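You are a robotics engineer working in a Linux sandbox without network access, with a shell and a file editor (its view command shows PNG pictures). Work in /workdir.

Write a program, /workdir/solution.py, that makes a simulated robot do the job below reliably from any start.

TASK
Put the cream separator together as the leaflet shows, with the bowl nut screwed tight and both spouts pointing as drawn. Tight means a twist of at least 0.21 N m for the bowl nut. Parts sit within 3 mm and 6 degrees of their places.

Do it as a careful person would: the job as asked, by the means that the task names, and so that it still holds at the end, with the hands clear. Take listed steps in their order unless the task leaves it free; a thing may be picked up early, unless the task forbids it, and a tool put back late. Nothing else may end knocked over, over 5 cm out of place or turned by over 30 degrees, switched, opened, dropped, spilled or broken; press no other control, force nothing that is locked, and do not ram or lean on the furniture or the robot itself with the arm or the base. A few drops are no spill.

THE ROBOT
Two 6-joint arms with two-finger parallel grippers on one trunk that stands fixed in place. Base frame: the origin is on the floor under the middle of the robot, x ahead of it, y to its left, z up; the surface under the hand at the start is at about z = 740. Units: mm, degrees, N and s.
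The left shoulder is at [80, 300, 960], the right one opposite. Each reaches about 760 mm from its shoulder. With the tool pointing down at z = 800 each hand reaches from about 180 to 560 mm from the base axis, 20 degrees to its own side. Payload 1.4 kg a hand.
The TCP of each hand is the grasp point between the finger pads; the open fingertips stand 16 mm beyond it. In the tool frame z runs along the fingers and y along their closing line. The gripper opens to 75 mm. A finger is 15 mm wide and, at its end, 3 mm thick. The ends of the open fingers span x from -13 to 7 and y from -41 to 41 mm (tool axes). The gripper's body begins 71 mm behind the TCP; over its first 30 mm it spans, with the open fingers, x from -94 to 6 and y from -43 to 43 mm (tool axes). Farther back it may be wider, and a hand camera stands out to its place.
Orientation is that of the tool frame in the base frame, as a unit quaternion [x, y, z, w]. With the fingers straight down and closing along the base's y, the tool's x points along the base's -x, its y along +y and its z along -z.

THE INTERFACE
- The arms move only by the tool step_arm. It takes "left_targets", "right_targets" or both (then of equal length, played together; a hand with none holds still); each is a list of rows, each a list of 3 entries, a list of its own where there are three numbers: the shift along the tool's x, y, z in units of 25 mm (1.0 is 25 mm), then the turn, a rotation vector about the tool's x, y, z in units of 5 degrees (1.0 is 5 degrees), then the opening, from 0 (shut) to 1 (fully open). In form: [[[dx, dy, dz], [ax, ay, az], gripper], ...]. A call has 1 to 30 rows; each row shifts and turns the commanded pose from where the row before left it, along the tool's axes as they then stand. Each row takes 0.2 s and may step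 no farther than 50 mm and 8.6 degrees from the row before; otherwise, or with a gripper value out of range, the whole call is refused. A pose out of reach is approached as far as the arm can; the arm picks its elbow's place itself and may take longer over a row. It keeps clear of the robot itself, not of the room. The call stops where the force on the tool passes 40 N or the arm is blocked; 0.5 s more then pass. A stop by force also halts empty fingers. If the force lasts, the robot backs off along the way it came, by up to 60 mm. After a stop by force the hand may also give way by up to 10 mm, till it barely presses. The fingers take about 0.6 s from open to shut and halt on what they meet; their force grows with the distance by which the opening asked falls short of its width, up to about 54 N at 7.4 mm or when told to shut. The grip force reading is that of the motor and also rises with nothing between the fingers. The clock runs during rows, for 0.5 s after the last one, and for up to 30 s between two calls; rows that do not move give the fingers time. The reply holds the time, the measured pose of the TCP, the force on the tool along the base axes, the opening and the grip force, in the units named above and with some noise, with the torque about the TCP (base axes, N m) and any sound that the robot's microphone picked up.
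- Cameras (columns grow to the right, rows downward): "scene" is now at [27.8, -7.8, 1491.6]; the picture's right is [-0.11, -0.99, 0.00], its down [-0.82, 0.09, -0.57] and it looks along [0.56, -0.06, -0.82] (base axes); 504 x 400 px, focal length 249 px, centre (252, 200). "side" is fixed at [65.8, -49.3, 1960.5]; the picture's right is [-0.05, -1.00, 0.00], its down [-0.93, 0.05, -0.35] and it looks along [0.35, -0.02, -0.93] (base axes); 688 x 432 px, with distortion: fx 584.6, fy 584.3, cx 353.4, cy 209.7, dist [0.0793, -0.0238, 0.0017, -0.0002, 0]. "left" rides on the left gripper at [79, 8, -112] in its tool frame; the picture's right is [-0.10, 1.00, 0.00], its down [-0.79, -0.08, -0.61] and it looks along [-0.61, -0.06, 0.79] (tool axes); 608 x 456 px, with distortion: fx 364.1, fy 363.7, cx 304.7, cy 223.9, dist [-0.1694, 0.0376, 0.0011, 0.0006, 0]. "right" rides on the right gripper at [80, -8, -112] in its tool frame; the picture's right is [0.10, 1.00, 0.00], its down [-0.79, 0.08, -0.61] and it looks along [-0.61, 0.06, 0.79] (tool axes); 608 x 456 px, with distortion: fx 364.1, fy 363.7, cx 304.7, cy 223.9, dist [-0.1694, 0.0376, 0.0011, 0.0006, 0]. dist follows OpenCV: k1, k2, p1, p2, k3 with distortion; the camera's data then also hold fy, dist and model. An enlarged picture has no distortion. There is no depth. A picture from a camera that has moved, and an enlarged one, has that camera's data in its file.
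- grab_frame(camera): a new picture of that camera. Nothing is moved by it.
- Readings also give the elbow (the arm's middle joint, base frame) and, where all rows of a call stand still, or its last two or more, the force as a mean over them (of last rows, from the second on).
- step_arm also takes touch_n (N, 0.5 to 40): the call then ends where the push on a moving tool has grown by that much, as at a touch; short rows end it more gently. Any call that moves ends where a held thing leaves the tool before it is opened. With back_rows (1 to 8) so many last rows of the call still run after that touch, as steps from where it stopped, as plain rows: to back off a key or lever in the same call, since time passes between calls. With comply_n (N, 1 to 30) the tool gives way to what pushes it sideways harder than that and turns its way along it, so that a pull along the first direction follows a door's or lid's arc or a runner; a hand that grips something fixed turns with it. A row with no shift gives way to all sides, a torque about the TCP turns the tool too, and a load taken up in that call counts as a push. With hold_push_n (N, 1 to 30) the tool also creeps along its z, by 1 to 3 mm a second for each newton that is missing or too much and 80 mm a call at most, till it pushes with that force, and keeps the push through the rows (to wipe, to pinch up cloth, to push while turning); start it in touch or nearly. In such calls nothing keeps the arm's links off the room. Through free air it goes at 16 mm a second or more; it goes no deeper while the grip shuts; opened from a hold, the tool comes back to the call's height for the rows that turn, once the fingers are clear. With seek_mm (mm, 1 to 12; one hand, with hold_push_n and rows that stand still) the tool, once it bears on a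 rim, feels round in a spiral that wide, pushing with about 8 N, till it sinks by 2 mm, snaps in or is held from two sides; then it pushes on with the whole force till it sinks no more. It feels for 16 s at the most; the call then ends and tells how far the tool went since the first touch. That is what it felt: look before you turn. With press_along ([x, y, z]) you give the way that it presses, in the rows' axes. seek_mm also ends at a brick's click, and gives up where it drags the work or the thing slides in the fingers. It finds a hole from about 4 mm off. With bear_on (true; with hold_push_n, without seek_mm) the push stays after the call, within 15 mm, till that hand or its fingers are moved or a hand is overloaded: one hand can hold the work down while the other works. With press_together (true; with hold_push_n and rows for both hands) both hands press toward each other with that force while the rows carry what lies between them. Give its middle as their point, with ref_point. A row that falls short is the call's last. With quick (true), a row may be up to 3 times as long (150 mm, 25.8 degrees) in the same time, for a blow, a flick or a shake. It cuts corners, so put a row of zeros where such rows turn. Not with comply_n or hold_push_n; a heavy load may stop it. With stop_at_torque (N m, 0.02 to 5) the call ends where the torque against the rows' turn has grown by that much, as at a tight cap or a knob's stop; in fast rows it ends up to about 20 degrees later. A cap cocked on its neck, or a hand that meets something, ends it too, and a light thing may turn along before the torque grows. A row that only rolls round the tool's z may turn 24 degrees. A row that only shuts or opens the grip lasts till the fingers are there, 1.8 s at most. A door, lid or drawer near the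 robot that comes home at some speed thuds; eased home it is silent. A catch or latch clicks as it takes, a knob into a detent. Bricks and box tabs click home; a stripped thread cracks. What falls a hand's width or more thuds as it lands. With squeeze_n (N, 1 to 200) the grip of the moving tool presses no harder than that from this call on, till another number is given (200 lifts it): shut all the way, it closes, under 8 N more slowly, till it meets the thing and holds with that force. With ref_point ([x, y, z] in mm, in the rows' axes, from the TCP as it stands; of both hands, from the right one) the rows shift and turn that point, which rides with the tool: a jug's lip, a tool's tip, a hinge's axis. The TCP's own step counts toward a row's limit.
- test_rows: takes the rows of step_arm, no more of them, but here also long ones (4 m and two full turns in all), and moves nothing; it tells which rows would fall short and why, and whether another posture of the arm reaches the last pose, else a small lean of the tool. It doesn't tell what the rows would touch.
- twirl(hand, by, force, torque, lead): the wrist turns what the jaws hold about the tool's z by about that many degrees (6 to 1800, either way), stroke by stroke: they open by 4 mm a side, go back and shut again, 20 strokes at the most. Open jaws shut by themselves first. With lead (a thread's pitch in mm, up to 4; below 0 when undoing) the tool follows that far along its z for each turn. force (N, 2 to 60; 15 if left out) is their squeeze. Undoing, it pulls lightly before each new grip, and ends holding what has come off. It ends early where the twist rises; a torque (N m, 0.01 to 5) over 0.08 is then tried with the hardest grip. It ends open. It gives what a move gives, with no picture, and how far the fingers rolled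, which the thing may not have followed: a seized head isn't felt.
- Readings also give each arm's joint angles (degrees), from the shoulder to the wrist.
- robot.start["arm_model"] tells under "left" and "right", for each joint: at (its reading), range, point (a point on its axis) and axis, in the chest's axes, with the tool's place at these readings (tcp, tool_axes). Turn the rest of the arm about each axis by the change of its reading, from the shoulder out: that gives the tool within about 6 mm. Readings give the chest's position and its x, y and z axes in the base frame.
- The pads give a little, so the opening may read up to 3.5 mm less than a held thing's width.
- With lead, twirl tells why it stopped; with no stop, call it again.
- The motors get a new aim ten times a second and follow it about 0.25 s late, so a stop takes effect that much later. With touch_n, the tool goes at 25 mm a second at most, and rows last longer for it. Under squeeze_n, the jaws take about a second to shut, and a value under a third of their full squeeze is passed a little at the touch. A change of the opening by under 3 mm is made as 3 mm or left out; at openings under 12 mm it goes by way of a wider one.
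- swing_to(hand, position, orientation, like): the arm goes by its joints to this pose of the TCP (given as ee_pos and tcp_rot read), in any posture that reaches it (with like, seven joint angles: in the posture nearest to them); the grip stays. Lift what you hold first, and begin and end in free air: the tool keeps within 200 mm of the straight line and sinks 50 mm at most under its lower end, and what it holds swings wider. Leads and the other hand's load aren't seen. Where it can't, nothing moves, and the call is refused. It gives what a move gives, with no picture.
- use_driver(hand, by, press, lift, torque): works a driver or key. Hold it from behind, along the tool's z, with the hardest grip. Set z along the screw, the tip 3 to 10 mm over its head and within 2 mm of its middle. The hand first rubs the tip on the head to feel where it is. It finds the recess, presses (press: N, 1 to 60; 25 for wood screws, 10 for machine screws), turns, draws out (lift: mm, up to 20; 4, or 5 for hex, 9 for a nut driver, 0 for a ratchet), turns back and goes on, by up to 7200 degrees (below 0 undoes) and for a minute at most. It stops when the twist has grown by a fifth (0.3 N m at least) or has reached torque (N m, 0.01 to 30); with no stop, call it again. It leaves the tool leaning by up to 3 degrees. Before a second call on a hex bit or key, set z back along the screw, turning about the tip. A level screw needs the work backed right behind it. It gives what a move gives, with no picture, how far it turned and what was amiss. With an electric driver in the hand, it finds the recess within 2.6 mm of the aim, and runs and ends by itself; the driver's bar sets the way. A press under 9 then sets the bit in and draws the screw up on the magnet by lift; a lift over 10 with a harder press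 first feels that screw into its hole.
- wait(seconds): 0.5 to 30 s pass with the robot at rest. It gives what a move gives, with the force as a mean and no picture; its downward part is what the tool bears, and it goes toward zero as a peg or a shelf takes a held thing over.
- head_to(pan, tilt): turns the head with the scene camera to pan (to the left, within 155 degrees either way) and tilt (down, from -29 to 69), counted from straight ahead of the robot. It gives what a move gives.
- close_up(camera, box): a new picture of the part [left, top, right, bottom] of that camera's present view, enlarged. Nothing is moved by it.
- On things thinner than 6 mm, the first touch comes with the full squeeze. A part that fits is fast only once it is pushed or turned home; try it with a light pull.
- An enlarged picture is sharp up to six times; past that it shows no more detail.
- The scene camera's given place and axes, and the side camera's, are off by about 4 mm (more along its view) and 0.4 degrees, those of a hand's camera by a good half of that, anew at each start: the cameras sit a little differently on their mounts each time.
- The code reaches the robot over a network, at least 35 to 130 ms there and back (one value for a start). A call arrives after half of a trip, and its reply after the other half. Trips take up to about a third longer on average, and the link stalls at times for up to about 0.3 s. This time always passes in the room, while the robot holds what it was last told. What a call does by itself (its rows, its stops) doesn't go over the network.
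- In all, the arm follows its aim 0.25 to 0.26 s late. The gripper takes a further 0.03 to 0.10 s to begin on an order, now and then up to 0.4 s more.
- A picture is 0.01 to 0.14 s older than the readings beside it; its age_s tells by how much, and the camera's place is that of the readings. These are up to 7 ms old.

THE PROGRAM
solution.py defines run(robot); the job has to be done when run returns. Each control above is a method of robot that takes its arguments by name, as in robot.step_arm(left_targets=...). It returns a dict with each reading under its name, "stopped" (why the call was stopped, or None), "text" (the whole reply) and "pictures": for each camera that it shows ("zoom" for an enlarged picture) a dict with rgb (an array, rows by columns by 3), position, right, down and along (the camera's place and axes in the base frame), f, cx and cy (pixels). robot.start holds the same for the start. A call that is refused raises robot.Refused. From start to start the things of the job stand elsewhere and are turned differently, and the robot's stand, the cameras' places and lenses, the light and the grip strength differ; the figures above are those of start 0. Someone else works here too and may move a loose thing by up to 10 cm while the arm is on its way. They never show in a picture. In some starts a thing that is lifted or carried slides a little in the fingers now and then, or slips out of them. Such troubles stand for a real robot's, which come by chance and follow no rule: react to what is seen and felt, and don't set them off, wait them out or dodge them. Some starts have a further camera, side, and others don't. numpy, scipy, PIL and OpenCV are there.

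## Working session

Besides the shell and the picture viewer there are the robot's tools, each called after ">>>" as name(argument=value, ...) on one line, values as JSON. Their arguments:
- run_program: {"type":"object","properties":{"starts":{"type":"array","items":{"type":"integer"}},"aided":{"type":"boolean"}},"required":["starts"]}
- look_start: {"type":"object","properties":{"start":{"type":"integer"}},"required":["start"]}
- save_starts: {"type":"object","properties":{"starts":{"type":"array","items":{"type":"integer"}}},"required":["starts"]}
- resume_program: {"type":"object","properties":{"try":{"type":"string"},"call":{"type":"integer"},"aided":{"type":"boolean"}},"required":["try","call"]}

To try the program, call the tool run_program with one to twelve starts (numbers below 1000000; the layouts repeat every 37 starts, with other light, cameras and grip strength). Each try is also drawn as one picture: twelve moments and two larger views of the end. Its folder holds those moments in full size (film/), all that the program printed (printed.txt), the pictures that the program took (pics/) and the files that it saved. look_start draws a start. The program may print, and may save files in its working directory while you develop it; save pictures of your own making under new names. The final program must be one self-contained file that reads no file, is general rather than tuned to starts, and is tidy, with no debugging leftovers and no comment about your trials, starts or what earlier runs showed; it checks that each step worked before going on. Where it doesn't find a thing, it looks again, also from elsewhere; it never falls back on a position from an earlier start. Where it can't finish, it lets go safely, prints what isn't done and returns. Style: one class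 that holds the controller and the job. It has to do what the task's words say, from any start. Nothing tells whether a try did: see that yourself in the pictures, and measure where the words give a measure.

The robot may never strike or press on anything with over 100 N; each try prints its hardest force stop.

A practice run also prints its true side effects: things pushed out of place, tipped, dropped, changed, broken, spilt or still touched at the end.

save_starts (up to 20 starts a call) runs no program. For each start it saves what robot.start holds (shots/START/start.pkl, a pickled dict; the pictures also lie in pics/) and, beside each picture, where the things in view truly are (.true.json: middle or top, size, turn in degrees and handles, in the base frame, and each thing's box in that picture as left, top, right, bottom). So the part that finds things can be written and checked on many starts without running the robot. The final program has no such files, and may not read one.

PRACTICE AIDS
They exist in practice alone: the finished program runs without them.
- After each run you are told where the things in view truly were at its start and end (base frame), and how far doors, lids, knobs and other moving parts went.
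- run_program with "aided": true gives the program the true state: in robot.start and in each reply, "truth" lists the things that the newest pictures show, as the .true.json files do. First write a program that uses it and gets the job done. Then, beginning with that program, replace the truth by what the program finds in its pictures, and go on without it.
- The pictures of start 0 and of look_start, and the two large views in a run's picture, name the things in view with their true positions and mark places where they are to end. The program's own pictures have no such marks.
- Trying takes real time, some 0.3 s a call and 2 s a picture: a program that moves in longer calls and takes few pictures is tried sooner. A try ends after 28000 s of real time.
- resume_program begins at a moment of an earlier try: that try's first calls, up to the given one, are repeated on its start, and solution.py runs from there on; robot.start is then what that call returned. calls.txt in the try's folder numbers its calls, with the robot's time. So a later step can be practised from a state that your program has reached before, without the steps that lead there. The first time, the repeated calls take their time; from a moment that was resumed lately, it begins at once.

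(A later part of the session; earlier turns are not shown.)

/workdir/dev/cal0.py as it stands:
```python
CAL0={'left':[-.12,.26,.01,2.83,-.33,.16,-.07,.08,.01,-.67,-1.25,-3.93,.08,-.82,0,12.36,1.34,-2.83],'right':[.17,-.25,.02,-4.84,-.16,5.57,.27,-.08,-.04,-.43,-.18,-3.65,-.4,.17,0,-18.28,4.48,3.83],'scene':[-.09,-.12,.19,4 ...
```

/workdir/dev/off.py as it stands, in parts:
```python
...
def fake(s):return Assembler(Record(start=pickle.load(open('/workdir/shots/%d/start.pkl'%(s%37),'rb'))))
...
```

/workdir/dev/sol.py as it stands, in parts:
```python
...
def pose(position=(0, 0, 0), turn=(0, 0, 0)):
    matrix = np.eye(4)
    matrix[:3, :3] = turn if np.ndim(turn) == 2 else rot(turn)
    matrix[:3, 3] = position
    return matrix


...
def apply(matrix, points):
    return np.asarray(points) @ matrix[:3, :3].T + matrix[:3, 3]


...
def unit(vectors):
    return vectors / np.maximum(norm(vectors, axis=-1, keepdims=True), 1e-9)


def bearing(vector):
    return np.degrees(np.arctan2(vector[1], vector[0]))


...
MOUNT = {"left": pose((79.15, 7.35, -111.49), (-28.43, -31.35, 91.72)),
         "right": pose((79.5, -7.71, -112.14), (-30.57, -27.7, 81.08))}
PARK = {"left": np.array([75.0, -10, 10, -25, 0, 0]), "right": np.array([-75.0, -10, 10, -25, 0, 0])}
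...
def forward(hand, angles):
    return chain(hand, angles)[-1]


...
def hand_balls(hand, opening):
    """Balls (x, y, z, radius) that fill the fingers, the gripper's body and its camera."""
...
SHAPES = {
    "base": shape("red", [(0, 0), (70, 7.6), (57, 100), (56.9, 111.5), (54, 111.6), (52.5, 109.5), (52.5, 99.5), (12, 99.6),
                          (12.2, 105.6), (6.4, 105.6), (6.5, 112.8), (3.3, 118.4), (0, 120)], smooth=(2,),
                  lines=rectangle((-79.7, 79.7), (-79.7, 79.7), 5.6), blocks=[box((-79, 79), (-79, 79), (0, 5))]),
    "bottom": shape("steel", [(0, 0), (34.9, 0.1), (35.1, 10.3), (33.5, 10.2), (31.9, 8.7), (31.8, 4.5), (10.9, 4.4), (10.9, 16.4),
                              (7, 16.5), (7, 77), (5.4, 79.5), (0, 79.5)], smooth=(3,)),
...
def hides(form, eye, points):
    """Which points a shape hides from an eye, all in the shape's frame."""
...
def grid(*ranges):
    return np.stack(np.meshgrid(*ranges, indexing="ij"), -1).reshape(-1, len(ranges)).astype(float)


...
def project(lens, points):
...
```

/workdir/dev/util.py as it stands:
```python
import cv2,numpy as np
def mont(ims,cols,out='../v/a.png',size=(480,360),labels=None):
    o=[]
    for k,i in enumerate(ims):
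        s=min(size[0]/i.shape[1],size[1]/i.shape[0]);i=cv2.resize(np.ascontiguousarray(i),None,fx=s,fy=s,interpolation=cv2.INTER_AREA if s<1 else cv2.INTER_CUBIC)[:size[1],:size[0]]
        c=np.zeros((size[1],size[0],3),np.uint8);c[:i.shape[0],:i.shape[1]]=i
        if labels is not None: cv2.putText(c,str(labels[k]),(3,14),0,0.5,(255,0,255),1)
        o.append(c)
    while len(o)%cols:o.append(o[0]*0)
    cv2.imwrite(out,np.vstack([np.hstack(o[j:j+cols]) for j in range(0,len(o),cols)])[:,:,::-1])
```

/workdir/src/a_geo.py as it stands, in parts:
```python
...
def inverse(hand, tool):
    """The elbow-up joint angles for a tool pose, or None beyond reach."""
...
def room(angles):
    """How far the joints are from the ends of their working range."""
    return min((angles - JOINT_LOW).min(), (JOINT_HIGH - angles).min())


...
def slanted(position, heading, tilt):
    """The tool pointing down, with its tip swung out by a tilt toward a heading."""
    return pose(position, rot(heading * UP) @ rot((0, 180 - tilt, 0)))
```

```bash
cd /workdir/dev; ls; cat mk.sh dbg.py r2.py off.py ed.py cups.py
```

```text
b.sh
ba.py
build.sh
c1.pkl
c19.pkl
c8.pkl
cal0.py
col.pkl
col.py
core0.py
corner.py
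cups.py
dbg.py
dry.py
e1.py
e2.py
e3.py
e4.py
e5.py
e6.py
e7.py
e8.py
ed.py
feas.py
fitk.py
keep.pkl
kin.py
lay.pkl
lay.py
mk.sh
mot.py
off.py
prof.py
r1.py
r2.py
r3.py
sfm.py
sfm_005_start0.pkl
sfm_005_start2.pkl
sfm_005_start3.pkl
slides.py
sol.py
sv.py
t.py
truth.pkl
tv0.pkl
tv2.pkl
tv3.pkl
util.py
v006.pkl
x.npy
cd /workdir/dev; (cat ../src/[a-z]_*.py dbg.py; echo "RES=None;UPTO=99"; echo "$2"; cat $1) > ../solution.py; python -m pyflakes ../solution.py 2>/dev/null | head


import pickle,time,traceback,glob,io,os,weakref
np.set_printoptions(precision=1,suppress=True,linewidth=200)
class Pic(np.ndarray):pass
class Prox:
    def __init__(s,r,n=0):s.r=r;s.n=n;s.start=r.start;s.Refused=r.Refused
    def __getattr__(s,k):
        def f(**a):
            try:o=getattr(s.r,k)(**a)
            finally:s.n+=1
            for c,l in o.get('pictures',{}).items():l['n']=s.n+1;l['cam']=c;l['truth']=o.get('truth')
            return o
        return f
class Pk(pickle.Pickler):
    def persistent_id(s,o):
        if isinstance(o,np.ndarray) and o.dtype==np.uint8 and o.ndim==3:return ('rgb',o.shape)
        if isinstance(o,Record) and hasattr(o,'hulls'):return ('form',[k for k in SHAPES if SHAPES[k] is o][0])
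class Up(pickle.Unpickler):
    def persistent_load(s,p):return np.broadcast_to(np.uint8(0),p[1]) if p[0]=='rgb' else SHAPES[p[1]]
def snaps(d):
    f=open(d+'/snap.pkl','rb');o=[]
    while True:
        try:o.append(pickle.load(f))
        except Exception:return o
def thaw(A,b):
    d=Up(io.BytesIO(b)).load();A.__dict__.update(d[0]);A.cache=Record(view=None);return d[1]
def fmt(x):
    if isinstance(x,Record):
        if hasattr(x,'kind'):return x.kind
        if hasattr(x,'tilt'):return '%s t%d s%d h%d turn%.0f c%.1f%s%s'%(x.hand[0],x.tilt,x.side,x.heading,x.turn,x.cost,' cr'*x.cramped,' relay'*(not x.fitting))
        if hasattr(x,'lens'):return 'pic%s'%x.lens.get('n')
    if isinstance(x,np.ndarray) and x.shape==(4,4):return str(x[:3,3])
    if isinstance(x,float):return '%.2f'%x
    return str(x)
class Dbg(Assembler):
    def __init__(s,robot,n=0):
        s.f=open('log.txt','w');s.sf=open('snap.pkl','wb');s.depth=0;super().__init__(Prox(robot,n))
    def log(s,*a):print('#%d %.0fs'%(s.robot.n,s.reply['time_s'])+' '*s.depth,*map(fmt,a),file=s.f,flush=True)
    def snap(s,tag,*extra):
        d={k:v for k,v in s.__dict__.items() if k not in('robot','f','sf','cache','depth')};b=io.BytesIO();Pk(b).dump((d,extra));pickle.dump((s.robot.n,tag,b.getvalue()),s.sf);s.sf.flush()
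    def rel(s,t):
        w=s.where(t);return '%s lean %s'%(w[:3,3]-spot(s.base),np.degrees(w[:2,2]))
    def ft(s,h):return 'F%s T%s o%.1f'%(np.array(s.reply[h+'_ft_force']),s.reply[h+'_ft_torque'],s.reply[h+'_opening'])
    def close_view(s,*a):
        v=super().close_view(*a);s.snap('view',v);return v
    def confirm(s,v,t):
        s.match(v,[t],1);s.refine([v],[unknown([1])],.3)
        s.log('  like',t,v,'%.2f agree %.2f'%(s.likeness(v,t)[0],s.agreement([v],[t])),t.change.value);s.snap('fit',Record(**dict(v.__dict__,marks=[])),t);return super().confirm(v,t)
    def measure_stack(s,h):
        a=s.tool(h);r=super().measure_stack(h);v=s.cache.view
        s.log('  stack',v,(s.tool(h)-a)[:3,3],'agree %.2f'%s.agreement([v],s.stack));s.snap('fit',Record(**dict(v.__dict__,marks=[])),None);return r
    def settle(s,h,g,p,*a,**k):
        n=s.robot.n
        try:return super().settle(h,g,p,*a,**k)
        finally:s.log('  settle',s.robot.n-n,apply(g,p)-apply(s.tool(h),p),rotvec(g@inv(s.tool(h))))
    def trace(s,h,tools,**k):
        try:return super().trace(h,tools,**k)
        finally:
            if s.inside in('lower',):s.log('  at',s.rel(s.held(h)) if s.held(h) else '%.1f'%bearing(s.tool(h)[:,1]),s.ft(h))
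    inside=None
    def send(s,h,path,**k):
        a=s.arms[h];b=(a.command,a.angles,a.play)
        try:return super().send(h,path,**k)
        finally:
            pickle.dump((s.robot.n,s.inside,h,*b,np.array(path),a.angles,s.reply[h+'_ft_force'],s.reply[h+'_ft_torque'],s.reply[h+'_opening'],bool(s.held(h))),open('send.pkl','ab'))
            x=[l for l in s.reply['text'].split('\n') if not l.startswith(('time_s','left','right','chest','head','stopped'))]
            if x:s.log('TEXT',x)
            if s.inside=='press_home':s.log('  push',s.rel(s.held(h)) if s.held(h) else '',s.ft(h))
def spy(name):
    def f(s,*a,**k):
        if name=='install':s.snap('install',*a)
        quiet=name in('work_fingers','sweep','plan','measure_fitted')
        if not quiet:s.log(name,*a)
        s.depth+=1;o=s.inside;s.inside=name;r='EXC'
        try:r=getattr(Assembler,name)(s,*a,**k);return r
        except Exception as e:
            if not hasattr(e,'seen'):e.seen=1;s.log('!!',name,repr(e)[:200])
            raise
        finally:
            s.depth-=1;s.inside=o
            if quiet:s.log(name,*a,'->',r,*([s.ft(a[0])] if name=='sweep' else []))
            elif r is not None and not isinstance(r,str):s.log(name,'->',r)
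    setattr(Dbg,name,f)
for n in 'install grip press_home put align lower let_go accept screw_down tighten search recover work_fingers sweep plan measure_fitted'.split():
    if hasattr(Assembler,n):spy(n)
def resume(robot,d,n):
    A=Dbg(robot,n);thaw(A,[b for m,t,b in snaps('/workdir/runs/'+d) if m==n][-1]);return A
def run(robot):
    A=resume(robot,*RES) if RES else Dbg(robot)
    try:
        if not RES:A.survey();A.log('missing',A.missing(),spot(A.base),bearing(placed(A.base)[:,0]))
        for k in PARTS[len(A.stack)-1:UPTO]:A.install(k)
        for h in HANDS:A.park(h)
        A.close_view('scene',A.seat('plug')+30*UP,40)
    except Exception:A.log(traceback.format_exc())
    A.snap('end');print('fitted',len(A.stack)-1)
import os,pickle,time,glob
os.system('sh /workdir/dev/build.sh')
from sol import *
from util import mont
np.set_printoptions(precision=2,suppress=True,linewidth=200)
TRUTH=pickle.load(open('/workdir/dev/truth.pkl','rb'))
NAMES={'bowl bottom':'bottom','rubber ring':'ring','distributor cone':'cone','cone disc':'disc','necked disc':'neck','bowl hood':'hood','milk spout':'milk','cream spout':'cream','float chamber':'chamber','float':'float','bowl nut':'nut','tank stopper':'plug','supply tank':'tank'}
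def foot(t):
    c=np.array(t['centre'],float);c[2]=t['foot_top_z'][0]
    if 'spout' in t['name']:c-=33*rot(t['yaw']*UP)[:,0]
    return c
def fake(s):return Assembler(Record(start=pickle.load(open('/workdir/shots/%d/start.pkl'%(s%37),'rb'))))
def draw(A,view,things=None,k=1,marks=False,box=None):
    im=view.lens['rgb'];o=np.zeros(2)
    if box is not None:
        box=np.maximum(np.array(box).astype(int),0);im=im[box[1]:box[3],box[0]:box[2]];o=box[:2]
    im=cv2.resize(im,None,fx=k,fy=k,interpolation=cv2.INTER_CUBIC);C=A.camera_frame(view)[0]
    ms=view.marks if marks else [A.edges_of(view,C,t,450) for t in (A.things if things is None else things) if t.hand in(None,view.camera)]
    for m in ms:
        if not m:continue
        P=project(view.lens,apply(A.seen_from(view,C,m.thing),m.points))
        for i,p in enumerate(P):cv2.circle(im,tuple((((p-o+.5)*k-.5)*16).astype(int).tolist()),14,(0,255,0) if not hasattr(m,'hits') or m.hits[i] else (255,0,255),-1,cv2.LINE_AA,4)
    return im
def crop(A,view,t,size=300,**k):
    C=A.camera_frame(view)[0];X=apply(A.seen_from(view,C,t),t.form.middle);p=project(view.lens,X);r=t.form.bound*1.1*view.lens['f']/X[2]
    return draw(A,view,k.pop('things',[t]),size/2/r,box=np.r_[p-r,p+r],**k)
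from cal0 import CAL0
def setcal(A):
    for h in HANDS:
        c=np.array(CAL0[h]);a=A.arms[h];a.zero.value,a.mount.value,a.root.value=c[:6],c[6:12],c[12:]
    A.scene_error.value=np.array(CAL0['scene'])
def oldlog(A,f):
    V=[]
    for e in pickle.load(open(f,'rb')):
        if e[0]=='move':
            A.reply=e[3];a=A.arms[e[1]];n=read_joints(e[3],e[1]);a.lash=np.clip(a.lash+(n-a.angles)/.2,-1,1);a.angles=n;a.slack=A.fresh_slack()
        else:v=A.view_of(e[1],e[2]);v.tag=e[5];V.append(v)
    return V
def things0(A):
    T=[body(NAMES[t['name']],pose(foot(t),t['yaw']*UP*('spout' in t['name'])),(0,0,2*('spout' in t['name']),.5,.5,0)) for t in TRUTH[0]]
    T+=[body('base',pose((450.1,-120,740)),(0,0,3,5,5,0)),body('nut',pose((579,-182.2,740))),body('tank',pose((542,262,740))),body('plug',pose((337.4,-439.6,756)))]
    T+=[body('peg',pose(np.r_[spot(t)[:2],BOARD])) for t in T if t.kind in('disc','neck')]+[body('rack',pose((337.4,-439.6,740),-2*UP)),body('rest',pose((480,-379,740),-68*UP),(0,0,9,1,1,0))]
    A.things=T;return {t.kind:t for t in T}
def load(f):
    d,V=pickle.load(open(f,'rb'));A=Assembler.__new__(Assembler);A.__dict__=d if isinstance(d,dict) else d.__dict__;A.cache=Record(view=None)
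    for t in A.things+[g for h in HANDS for g in A.arms[h].grip]:t.form=SHAPES.get(t.kind,t.form)
    for v in V:v.wood=None if v.wood is None else tuple(v.wood)
    return A,V
def allfree(A,V,T):return [A.scene_error]+[getattr(A.arms[h],k) for h in HANDS for k in('zero','sag','root','mount')]+[t.change for t in T]+list({id(v.posture.slack):v.posture.slack for v in V if v.posture}.values())
def fingers(A):return [g for h in HANDS for g in A.arms[h].grip[:2]]
def poserr(A,s):
    P=[(spot(t)[:2],min((foot(x)[:2] for x in TRUTH[s%37] if NAMES[x['name']]==t.kind),key=lambda x:norm(x-spot(t)[:2]))) for t in A.things if t.kind in [NAMES[x['name']] for x in TRUTH[0]]]
    a,b=(np.array(P)@[1,1j]).T;k=np.polyfit(b-450,a-b,1);r=a-b-np.polyval(k,b-450)
    return 'shift %.1f %.1f scale %.2f%% rot %.2f rms %.2f max %.2f'%(k[1].real,k[1].imag,100*k[0].real,57.3*k[0].imag,abs(r).std()+abs(r).mean()*0+np.sqrt((abs(r)**2).mean())*0,abs(r).max())
_S={}
def RD(d):return '/workdir/runs/%03d_start%d'%d if isinstance(d,tuple) else '/workdir/runs/'+d
_J={}
def pic(d,l):
    import json
    if d not in _J:_J[d]=[(f,json.load(open(f))) for f in sorted(glob.glob(RD(d)+'/pics/*.json')) if 'true' not in f]
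    e,f=min((abs(j['f']-l['f'])+abs(j['cx']-l['cx'])+abs(j['cy']-l['cy'])+norm(np.array(j['position'])-l['position']),f) for f,j in _J[d])
    assert e<1,e
    l['rgb']=cv2.imread(f[:-4]+'png')[:,:,::-1].copy()
def at(d,n,tag='fit'):
    "state at picture n"
    if d not in _S:_S[d]=snaps(RD(d))
    A=Assembler.__new__(Assembler);x=thaw(A,[b for m,t,b in _S[d] if m==n-(tag in('fit','view')) and t==tag][-1])
    if tag in('fit','view'):pic(d,x[0].lens);x[0].near=x[0].camera in HANDS
    return (A,*x)
def show(L,cols=2,size=(608,456),allthings=False):
    ims=[]
    for d,n in L:
        A,v,t=at(d,n);ims.append(draw(A,v,A.things+fingers(A) if allthings else [t] if t else A.stack))
    mont(ims,cols,size=size,labels=[str(x) for x in L])
def sends(d,lo=0,hi=1e9,pr=True):
    f=open(RD(d)+'/send.pkl','rb');o=[]
    while True:
        try:o.append(pickle.load(f))
        except Exception:break
    g=lambda v,k=1:' '.join('%.*f'%(k,x) for x in v)
    for n,ins,h,c0,a0,pl,path,a1,F,T,op,held in o:
        if pr and lo<=n<=hi:print(n,ins[:3],len(path),'dc',g(path[-1]-c0),'| res',g(path[-1]-a1),'| p',g(apply(forward(h,a1),(2,0,10))),'| F',g(F,0))
    return o
def tru(v,name):return [(t['centre'],t['foot_top_z']) for t in v.lens['truth'] if t['name']==name]
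def sub(f,*pairs):
    f='/workdir/src/'+f+'.py';s=open(f).read()
    for a,b in zip(pairs[::2],pairs[1::2]):
        if isinstance(a,tuple):
            i=s.index(a[0]);j=s.index(a[1],i+1) if a[1] else len(s);s=s[:i]+b+s[j:]
        else:
            assert s.count(a)==1,(s.count(a),a);s=s.replace(a,b)
    open(f,'w').write(s)
from off import *
import sys,re
def track(d,names=('milk spout','cream spout','float chamber','float','milk tank')):
    A=Assembler.__new__(Assembler);last={};ax=None;o=[]
    ev=[(int(l.split()[0][1:]),' '.join(l.split()[2:4])) for l in open(RD(d)+'/log.txt') if re.match(r'#\d+ \d+s +(grip|align|lower|let_go|accept|press_home)',l)]
    for m,tg,b in snaps(RD(d)):
        if tg!='view':continue
        v,=thaw(A,b);ch=[]
        for t in v.lens.get('truth') or []:
            if t['name'] in names or 'plug' in t['name'] or 'stopper' in t['name']:
                ax=np.round(spot(A.base)[:2]/50)*50 if 0 else np.array([round(spot(A.base)[0]/50)*50,round((spot(A.base)[1]-30)/50)*50+30])
                f=foot(t);p=np.r_[f[:2]-ax,f[2]-740,t['yaw']*('spout' in t['name'])]
                if norm(p[:2])<10 and not any(x.hand and x.kind in t['name'].replace('milk tank','tank').replace('float chamber','chamber') for x in A.things) and norm(p-last.get(t['name'],99))>.7:last[t['name']]=p;ch.append('%s %s'%(t['name'].split()[0 if 'spout' in t['name'] else -1][:5],' '.join('%.1f'%x for x in (p if p[3] else p[:3]))))
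        if ch:o.append('  #%d %s: '%(m,[e for n,e in ev if n<=m][-1].replace(' right','').replace(' left',''))+'; '.join(ch))
    print(d,*o,sep='\n')
for s in eval(sys.argv[2]):track((int(sys.argv[1]),s))
```

```bash
cd /workdir; nproc; free -g | head -2; df -h /workdir | tail -1; ls runs | tail -14; ls runs/021_start16; grep -v TEXT runs/021_start16/log.txt | grep -n "install" ; grep -v TEXT runs/021_start16/log.txt | sed -n '/install milk/,/install chamber/p' | cut -c1-170
```

```text
2
               total        used        free      shared  buff/cache   available
Mem:               3           0           3           0           0           3
/dev/vda        252G  5.2G   76G   7% /
020_start12
020_start3
021_start11
021_start13
021_start14
021_start15
021_start16
021_start17
021_start18
021_start20
021_start3
021_start5
021_start7
021_start9
calls.txt
film
film.png
log.txt
pics
printed.txt
send.pkl
snap.pkl
solution.py
2:#59 112s install bottom
29:#90 153s install ring
55:#124 190s install cone
77:#146 221s install disc
103:#179 260s install disc
129:#220 303s install disc
155:#249 335s install disc
181:#283 375s install disc
207:#314 411s install disc
238:#365 468s install disc
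264:#394 499s install neck
290:#427 536s install hood
317:#463 573s install nut
567:#751 934s install milk
594:#796 988s install cream
648:#860 1071s install chamber
670:#889 1103s install float
697:#930 1145s install tank
752:#1005 1235s install plug
#751 934s install milk
#751 934s  plan milk -> l t50 s1 h30 turn-84 c3.7
#751 934s  grip milk l t50 s1 h30 turn-84 c3.7
#754 946s     like milk pic755 0.72 agree 0.72 [ 0.  -0.  -0.9  0.4  0.4  0.1]
#759 951s     settle 4 [-0.2 -0.3 -0.9] [-0.1 -0.1  0.1]
#766 957s     settle 6 [-0.8 -1.   0.5] [-0.1  0.2 -0.2]
#768 959s   work_fingers left 0 200 -> 3.40
#770 961s     like milk pic771 0.54 agree 0.59 [-0.5  0.4 -1.3  1.   0.1 -1. ]
#770 961s  put milk l t50 s1 h30 turn-84 c3.7
#771 966s   align milk [503.6 -63.7 932. ]
#772 966s      like milk pic773 0.51 agree 0.56 [-0.8  0.7 -1.5  1.3  0.3 -1.8]
#773 966s      stack pic774 [ 1.4  1.6 -0.4] agree 0.75
#775 969s      settle 1 [ 0.5 -0.3 -0.2] [0.  0.1 0.2]
#776 972s   align milk [503.6 -63.7 858. ]
#777 972s      like milk pic778 0.49 agree 0.58 [-1.   0.8 -1.5  1.3  0.3 -2.1]
#778 972s      stack pic779 [-0.7 -0.6 -1. ] agree 0.67
#788 981s      settle 9 [-0.2  0.   0.6] [-0.  -0.  -0.1]
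#788 981s   lower milk [503.6 -63.7 845. ]
#789 982s      at [  1.   -0.4 108.8] lean [-0.5  0.2] F[ 1.   0.1 -0.6] T[0.06, 0.04, 0.02] o3.4
#790 983s      at [  0.2   0.  105.3] lean [-0.3  0.2] F[-0.8 -0.3  0.1] T[0.05, 0.01, 0.01] o3.4
#791 984s   lower -> True
#791 984s  let_go milk
#792 985s   work_fingers left 17 -> 17.40
#794 988s  accept left milk
#795 988s      stack pic796 [0.2 0.3 1.2] agree 0.61
#796 988s      like milk pic797 0.70 agree 0.77 [ 0.2  0.2 -0.8 -0.1  0.2  1.2]
#796 988s   measure_fitted left milk -> [-0.1  0.2  0.2]
#796 988s install cream
#796 988s  plan cream -> l t40 s-1 h60 turn-137 c10.4
#796 988s  grip cream l t40 s-1 h60 turn-137 c10.4
#798 995s     like cream pic799 0.67 agree 0.83 [ 0.   0.   0.7  1.  -0.7 -0.2]
#799 996s     settle 0 [ 0.5 -0.5 -0.9] [ 0.1 -0.1 -0.1]
#800 998s     settle 0 [ 0.1 -0.6 -1.1] [-0.  -0.2 -0.1]
#802 1000s   work_fingers left 0 200 -> 2.80
#804 1002s     like cream pic805 0.60 agree 0.75 [-0.3  0.3  0.2 -0.  -0.2  0. ]
#804 1002s  put cream l t40 s-1 h60 turn-137 c10.4
#806 1010s   align cream [503.6 -63.7 932. ]
#807 1010s      like cream pic808 0.57 agree 0.72 [-0.2  0.4  0.1 -0.1 -0.3 -0.3]
#808 1010s      stack pic809 [1.3 1.1 0. ] agree 0.63
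#811 1013s      settle 2 [0.3 0.2 0.4] [-0.1 -0.1  0.2]
#812 1014s   align cream [503.6 -63.7 910. ]
#813 1014s      like cream pic814 0.60 agree 0.78 [-0.3  0.5  0.1 -0.1 -0.4 -0.4]
#814 1014s      stack pic815 [-0.4  0.4 -0.5] agree 0.67
#817 1017s      settle 3 [0.2 0.5 0.9] [0.3 0.3 0. ]
#817 1017s   lower cream [503.6 -63.7 897. ]
#818 1019s      at [  0.   -0.7 163.9] lean [-0.3  0.4] F[ 0.6 -0.8  1.1] T[0.01, 0.03, 0.05] o2.8
#819 1019s      at [  0.1  -0.3 160.6] lean [-0.1  0.1] F[-1.6  2.3 -1.4] T[0.02, 0.09, 0.06] o2.8
#820 1022s      at [ -0.6  -0.7 157.9] lean [-0.4  0.3] F[-0.2  0.6  0.7] T[0.12, 0.05, 0.05] o2.8
#821 1022s   lower -> True
#821 1022s  let_go cream
#822 1023s   work_fingers left 18 -> 18.00
#824 1026s  accept left cream
#825 1026s      stack pic826 [-0.2 -0.9  0.4] agree 0.55
#826 1026s      like cream pic827 0.62 agree 0.82 [ 0.4  0.   0.8 -0.1 -0.3  0.5]
#826 1026s   measure_fitted left cream -> [-0.1 -0.3  0.5]
#826 1026s  plan cream -> r t30 s-1 h40 turn-61 c1.4
#826 1026s  grip cream r t30 s-1 h40 turn-61 c1.4
#829 1039s      stack pic830 [ 1.1 -0.1  0.2] agree 0.65
#830 1039s      like cream pic831 0.65 agree 0.84 [ 0.1 -0.   0.3  0.5 -1.1 -0.1]
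#830 1039s   measure_fitted right cream -> [ 0.5 -1.1 -0.1]
#832 1042s     settle 1 [-0.3  0.1 -1.4] [0.1 0.2 0. ]
#836 1046s     settle 3 [-0.6 -0.4 -1. ] [-0.1  0.1 -0.1]
#838 1048s   work_fingers right 0 200 -> 2.80
#840 1050s     like cream pic841 0.60 agree 0.81 [-0.   0.3 -0.4 -1.8 -0.4  0.8]
#840 1050s  put cream r t30 s-1 h40 turn-61 c1.4
#841 1053s   align cream [503.6 -63.7 910. ]
#842 1053s      like cream pic843 0.62 agree 0.77 [-0.1  0.3 -0.6 -1.9 -0.4  0.8]
#843 1053s      stack pic844 [-1.3  0.4 -0.7] agree 0.54
#850 1060s      settle 7 [-0.5 -0.4 -0.3] [0.  0.1 0.5]
#850 1060s   lower cream [503.6 -63.7 897. ]
#851 1061s      at [  6.    3.6 162.3] lean [-1.4 -0.6] F[0.7 0.3 2.9] T[0.05, -0.13, -0.01] o3.1
#852 1062s      at [  4.6   2.7 161.8] lean [-2.1 -1. ] F[3.1 1.7 1.7] T[0.1, 0.01, 0.0] o3.1
#853 1064s      at [  3.2   2.8 161.2] lean [-2.6 -1.4] F[-0.2 -0.2  0.6] T[0.15, -0.04, -0.01] o3.1
#854 1066s      at [  0.2   2.2 158.4] lean [-2.4 -1.4] F[0.8 1.8 0.8] T[0.04, 0.0, -0.02] o3.1
#855 1067s   lower -> True
#855 1067s  let_go cream
#856 1068s   work_fingers right 18 -> 18.00
#858 1071s  accept right cream
#859 1071s      stack pic860 [ 0.3 -0.1  0.4] agree 0.66
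#860 1071s      like cream pic861 0.60 agree 0.52 [ 0.3 -0.5 -1.4  0.1  0.8  2. ]
#860 1071s   measure_fitted right cream -> [0.1 0.8 2. ]
#860 1071s install chamber
```

View /workdir/start0/pics/000_side.png

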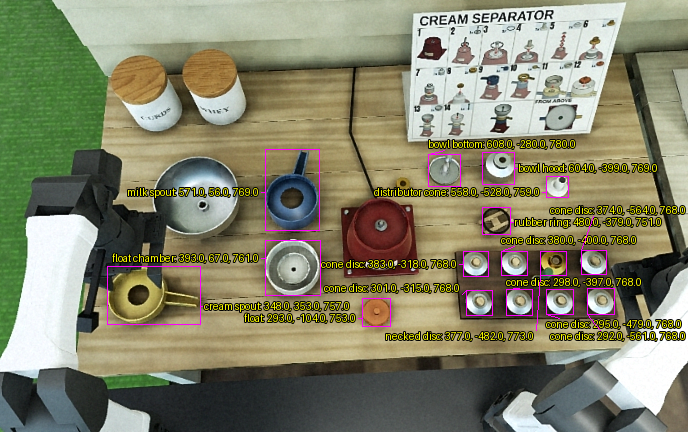

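```bash
cd /workdir/dev; cp -r ../src ../src_021; cat build.sh; grep -n "JOINT_LOW =\|JOINT_HIGH =\|JOINT_ZERO =" ../src/a_geo.py; cat > t.py <<'E'
from off import *
A=fake(0)
for j in A.robot.start['arm_model']['left']['joints'] if isinstance(A.robot.start['arm_model']['left'],dict) and 'joints' in A.robot.start['arm_model']['left'] else [A.robot.start['arm_model']['left']]:print(j)
print(A.arms['left'].angles,room(A.arms['left'].angles))
q=inverse('left',slanted((230,480,1080),-45,33));print(q,room(q))
for t in (0,20,50,-35):print(t,inverse('left',slanted((450,200,760),0,t)))
E
python t.py
```

```text
cat /workdir/src/[a-z]_*.py /workdir/dev/dbg.py > /workdir/dev/sol.py
88:JOINT_ZERO = np.array([0, 0, 90, 90, 90, 0])
89:JOINT_LOW = np.array([-140, -80, -84, -170, -80, -112])
90:JOINT_HIGH = np.array([140, 112, 80, -5, 80, 112])
{'at': [0.21, 4.79, 0.0, 87.65, 87.27, 89.58, -0.28], 'range': [[-148.0, 173.0], [-88.0, 118.0], [0.0, 0.0], [2.0, 175.0], [-88.0, 88.0], [2.0, 178.0], [-118.0, 118.0]], 'point': [[60.0, 300.0, -40.9], [80.0, 299.9, 0.0], [80.0, 299.9, 0.0], [102.1, 299.8, 263.1], [349.4, 298.9, 312.6], [389.3, 298.8, 238.8], [349.9, 298.7, 203.3]], 'axis': [[0.0, 0.0, -1.0], [0.0037, 1.0, 0.0], [0.0, 0.0, 0.0], [0.0037, 1.0, 0.0], [0.0037, 1.0, 0.0], [1.0, -0.0037, 0.005], [-0.005, 0.0073, 1.0]], 'slides': [False, False, False, False, False, False, False], 'tcp': [306.6, 298.1, 72.1], 'tool_axes': [[-1.0, 0.0085, -0.005], [0.0086, 0.9999, -0.0073], [0.005, -0.0073, -1.0]]}
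[-0.24  4.76 -2.36 -2.72 -0.42 -0.27] -2.2764097814589634
[  58.79    2.52  -10.35   16.63  -31.93 -106.31] -21.629676363236392
0 [-12.98  51.32  -7.94 -43.38  -0.    12.98]
20 [-14.95  36.61  19.77 -75.75   5.06  14.09]
50 [ -18.97   31.86   50.29 -130.57   14.42   12.46]
-35 None
```

```bash
cd /workdir/dev; cat > t.py <<'E'
from off import *
A=fake(0)
print(forward('left',PARK['left'])[:3,3])
P=grid((340,560),(-120,80),(830,1040))
S=np.array(A.lenses['scene']['position'])
for h,sg in (('left',1),('right',-1)):
  lens=A.lenses[h];res=[]
  rng=np.random.default_rng(0)
  def ev(q):
    T=forward(h,q);C=T@MOUNT[h];X=apply(inv(C),P)
    px=project(lens,X);m=min(px.min(),(np.array([608,456])-px).min())
    if (X[:,2]<30).any():m=-999
    hid=0
    for k,s in(('finger+',.5),('finger-',-.5)):
      for op in (75,):
        B=inv(T@pose((0,s*op,0)));G=grid(range(340,561,20),(-120,80),range(830,1041,30));hid+=hides(SHAPES[k],apply(B,C[:3,3]),apply(B,G)).mean()
    pts=apply(T,hand_balls(h,75)[:,:3]);sh=S+(pts-S)*((740-S[2])/(pts[:,2]-S[2]))[:,None]
    occ=np.minimum(sh[:,0]-200,700-sg*sh[:,1]).max()
    return m,hid,occ,T[:3,3],C[:3,3]
  for i in range(25000):
    q=rng.uniform([10,-60,-60,-90,-80,-112],[120,60,60,-8,20,20])*(sg,1,1,1,sg,sg)
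    T=forward(h,q);C=T@MOUNT[h]
    if unit(np.array([450,-20,930])-C[:3,3])@C[:3,2]<.93 or T[2,3]<950:continue
    m,hid,occ,t,c=ev(q)
    if m>10 and hid<.02 and occ<-20 and room(q)>4:res.append((norm(c-(450,-20,930)),i,q,m,hid,occ,t,c))
  for r in sorted(res)[:8]:print(h,*[np.round(x) for x in r])
E
python t.py
```

```text
[ 132.69  571.27 1043.61]
left 601.0 23336 [114.  57.  59.  -9. -16. -40.] 21.0 0.0 -35.0 [ 90. 276. 957.] [-30. 337. 985.]
right 579.0 23336 [-114.   57.   59.   -9.   16.   40.] 31.0 0.0 -35.0 [  90. -276.  957.] [ -30. -338.  985.]
```

```bash
cd /workdir/dev; cat > t.py <<'E'
from off import *
from scipy.optimize import differential_evolution as de
A=fake(0)
S=np.array(A.lenses['scene']['position']);h='left';lens=A.lenses[h]
G=grid(range(330,571,40),(-120,80),range(830,1051,44));HB=hand_balls(h,75)
def ev(q):
    T=forward(h,q);C=T@MOUNT[h];X=apply(inv(C),G)
    px=project(lens,X);m=min(px.min(),(np.array([608,456])-px).min())
    if (X[:,2]<30).any():m=-999
    pts=apply(T,HB[:,:3]);hid=0
    for k,s in(('finger+',.5),('finger-',-.5)):
        B=inv(T@pose((0,s*75,0)));hid+=hides(SHAPES[k],apply(B,C[:3,3]),apply(B,G)).mean()
    sh=S+(pts-S)*((740-S[2])/(pts[:,2]-S[2]))[:,None]
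    occ=np.minimum(sh[:,0]-200,700-sh[:,1]).max()
    return m,hid*100,occ,(pts[:,1]-HB[:,3]).min(),(pts[:,2]-HB[:,3]).min(),norm(C[:3,3]-(450,-20,930)),bearing((450,-20,930)-C[:3,3]),T[:3,3],C[:3,3]
for wocc,ymin in((1,330),(0,330),(0,420)):
  def cost(q):
    m,hid,occ,y,z,d,b,*_=ev(q)
    return max(0,15-m)*2+hid*20+wocc*max(0,occ+20)+max(0,ymin-y)*2+max(0,990-z)*2+d*.3+max(0,b+45)*5
  r=de(cost,list(zip([0,-60,-60,-120,-70,-106],[120,60,55,-9,70,106])),seed=1,maxiter=60,popsize=12,polish=False)
  print(wocc,ymin,r.fun,r.x.round(),*[np.round(x) for x in ev(r.x)])
E
python t.py
```

```text
1 330 173.99953687857325 [ 36.   5. -13. -10. -56. -81.] 15.0 0.0 -22.0 350.0 1096.0 580.0 -76.0 [ 399.  405. 1117.] [ 316.  514. 1114.]
0 330 165.9500088589763 [ 42.  -7.  21. -29. -65. -83.] 20.0 0.0 116.0 347.0 999.0 553.0 -71.0 [ 358.  394. 1041.] [ 269.  496. 1017.]
0 420 180.7317920286218 [ 45.  20.  -8.  -9. -62. -90.] 16.0 0.0 24.0 420.0 991.0 602.0 -77.0 [ 401.  459. 1026.] [ 311.  561. 1009.]
```

```bash
cd /workdir/runs; for s in 3 11 13 16 17 20; do echo == $s; grep -v TEXT 021_start$s/log.txt | sed -n '/lower nut/,$p' | grep -v "like\|stack\|work_f\|let_go" | head -13 | cut -d' ' -f3- | cut -c1-110; done
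```

```text
== 3
  lower nut [ 502.8 -117.1  925. ]
     at [  0.4   0.4 187.5] lean [-0.3 -0.2] F[-0.1  0.1 -0.6] T[-0.01, 0.03, 0.01] o31.2
     at [ -0.3  -0.  186.2] lean [-0.1 -0.1] F[-0.1  0.5 -0.6] T[-0.02, 0.02, 0.02] o31.2
  lower -> True
 sweep right -47.55 0.01 -> 0.02 F[-2.8 -2.3 -0.8] T[0.04, -0.04, 0.02] o31.2
 measure_fitted right nut -> [-0.1 -0.3 -0.3]
 screw_down nut
  sweep right 92.45 -> 0.04 F[-3.7 -1.8 -0.6] T[-0.01, -0.02, 0.04] o48.2
  measure_fitted right nut -> [-0.5  0.2 -0.2]
    settle 1 [-0.7  0.8  1.6] [ 0.2 -0.1  0. ]
  sweep right -47.55 0.01 -> 0.05 F[-0.4 -0.4  0.1] T[0.03, -0.05, 0.05] o30.7
  sweep right 92.45 -> 0.01 F[-4.9 -2.2 -2.2] T[-0.06, -0.01, 0.01] o47.8
  measure_fitted right nut -> [-0.5  0.2 -1.1]
== 11
  lower nut [450.2  29.7 925. ]
     at [  2.6   1.9 188.9] lean [-0.8 -0.4] F[2.2 1.6 0.2] T[-0.03, 0.01, -0.02] o30.4
     at [  2.1   1.6 185.9] lean [-0.9 -0.5] F[2.2 0.9 0.7] T[-0.04, 0.02, 0.0] o30.4
  lower -> True
 sweep right -19.81 0.01 -> 0.05 F[ 1.8  1.5 -0.1] T[-0.01, 0.05, 0.05] o30.4
 measure_fitted right nut -> [-0.1 -0.1 -0.1]
 screw_down nut
  sweep left 35.28 -> -0.01 F[-3.1  2.6 -0.7] T[-0.01, -0.01, -0.01] o47.9
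  measure_fitted left nut -> [-0.   0.1 -0.2]
    settle 2 [-0.6  0.3  0.4] [-0.1  0.1  0.2]
  sweep left -104.72 0.01 -> 0.05 F[ 1.  -0.5  1. ] T[0.06, 0.0, 0.05] o31.0
  sweep left 35.28 -> -0.03 F[-3.4  2.7 -1. ] T[0.01, -0.01, -0.03] o47.9
  measure_fitted left nut -> [-0.   0.1 -0.9]
== 13
  lower nut [453.   25.7 925. ]
     at [ -0.    0.1 184.9] lean [0.  0.1] F[-2.1 -0.4 -0.1] T[0.0, -0.02, -0.05] o30.8
  lower -> True
 sweep right -20.35 0.01 -> 0.07 F[-3.2 -4.5 -2.2] T[-0.06, 0.0, 0.07] o30.4
 measure_fitted right nut -> [-0.4 -0.5 -0.2]
 screw_down nut
  sweep left 35.09 -> 0.01 F[-2.8  2.6 -1.4] T[-0.02, 0.0, 0.01] o48.0
  measure_fitted left nut -> [-0.1  0.  -0.8]
    settle 2 [0.1 0.3 0.2] [-0.1 -0.4  0. ]
  sweep left -104.91 0.01 -> 0.05 F[-3.6  1.9 -0.1] T[-0.03, 0.0, 0.05] o30.8
  sweep left 35.09 -> -0.04 F[-2.5  2.4 -1.3] T[-0.05, 0.0, -0.04] o47.6
  measure_fitted left nut -> [-0.1  0.  -1.5]
    settle 1 [ 0.6 -0.4 -1.5] [-0.2 -0.5  0.1]
== 16
  lower nut [503.6 -63.7 925. ]
     at [ -0.6  -0.7 186.3] lean [-0.2 -0.2] F[3.6 3.  2.6] T[-0.05, 0.13, -0.04] o30.7
  lower -> True
 sweep right -36.96 0.01 -> 0.06 F[-3.4 -3.5 -1.9] T[0.08, -0.08, 0.06] o30.7
 measure_fitted right nut -> [-0.2 -0.3 -0.1]
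 screw_down nut
  sweep right 98.04 -> -0.04 F[-4.8 -2.  -1.2] T[-0.04, -0.05, -0.04] o47.7
  measure_fitted right nut -> [ 0.4 -0.1 -0.9]
    settle 1 [-0.7 -0.5  0.3] [-0.1 -0.2  0.1]
  sweep right -41.96 0.01 -> 0.06 F[-0.4 -0.4  0.9] T[0.05, -0.03, 0.06] o31.6
  sweep right 98.04 -> 0.00 F[-4.7 -1.6 -1.3] T[-0.02, -0.03, 0.0] o48.4
  measure_fitted right nut -> [-0.3 -0.  -1.4]
    settle 5 [-1.4 -0.2  0.3] [ 0.1  0.2 -0.2]
== 17
  lower nut [446.2 -70.5 925. ]
     at [  0.5   0.2 185.6] lean [-0.1 -0.1] F[-0.2 -0.2  1.4] T[0.02, 0.01, 0.01] o30.8
  lower -> True
 sweep right -49.28 0.01 -> -0.05 F[-0.5 -1.9 -1.6] T[-0.02, 0.0, -0.05] o30.8
 measure_fitted right nut -> [-0.2 -0.3 -0.3]
 screw_down nut
  sweep right 110.72 -> -0.05 F[-3.3 -2.1 -0.8] T[0.04, -0.04, -0.05] o47.7
  measure_fitted right nut -> [-0.4  0.1 -0.9]
    settle 3 [0.7 0.7 0.4] [ 0.1 -0.2 -0.3]
  sweep right -49.28 0.01 -> 0.08 F[-2.4 -1.9  0.2] T[0.04, -0.04, 0.08] o31.3
  sweep right 110.72 -> -0.01 F[-3.1 -3.2 -1.5] T[0.02, -0.04, -0.01] o48.4
  measure_fitted right nut -> [-0.2  0.1 -1.9]
    settle 2 [-0.9 -0.2  0.5] [ 0.2 -0.1 -0.4]
== 20
  lower nut [454.9 -70.7 925. ]
     at [  1.4   0.3 186.7] lean [-0.3 -0.2] F[-0.9 -0.3  0.5] T[-0.01, -0.03, 0.01] o30.6
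     at [  1.4   0.5 186.7] lean [-0.4 -0.2] F[ 0.  -0.6  3.8] T[-0.01, 0.05, 0.02] o30.6
     at [  1.4   0.6 186.4] lean [-0.7 -0.4] F[0.9 0.  2.3] T[-0.07, 0.01, 0.01] o30.6
  lower -> True
 sweep right -49.86 0.01 -> 0.05 F[-2.2 -3.   0.1] T[0.01, 0.03, 0.05] o30.6
 measure_fitted right nut -> [ 2.7  3.1 -5.1]
 screw_down nut
  !! screw_down RuntimeError('a pose is out of reach')
 recover nut
 screw_down nut
  !! screw_down RuntimeError('a pose is out of reach')
 recover nut
```

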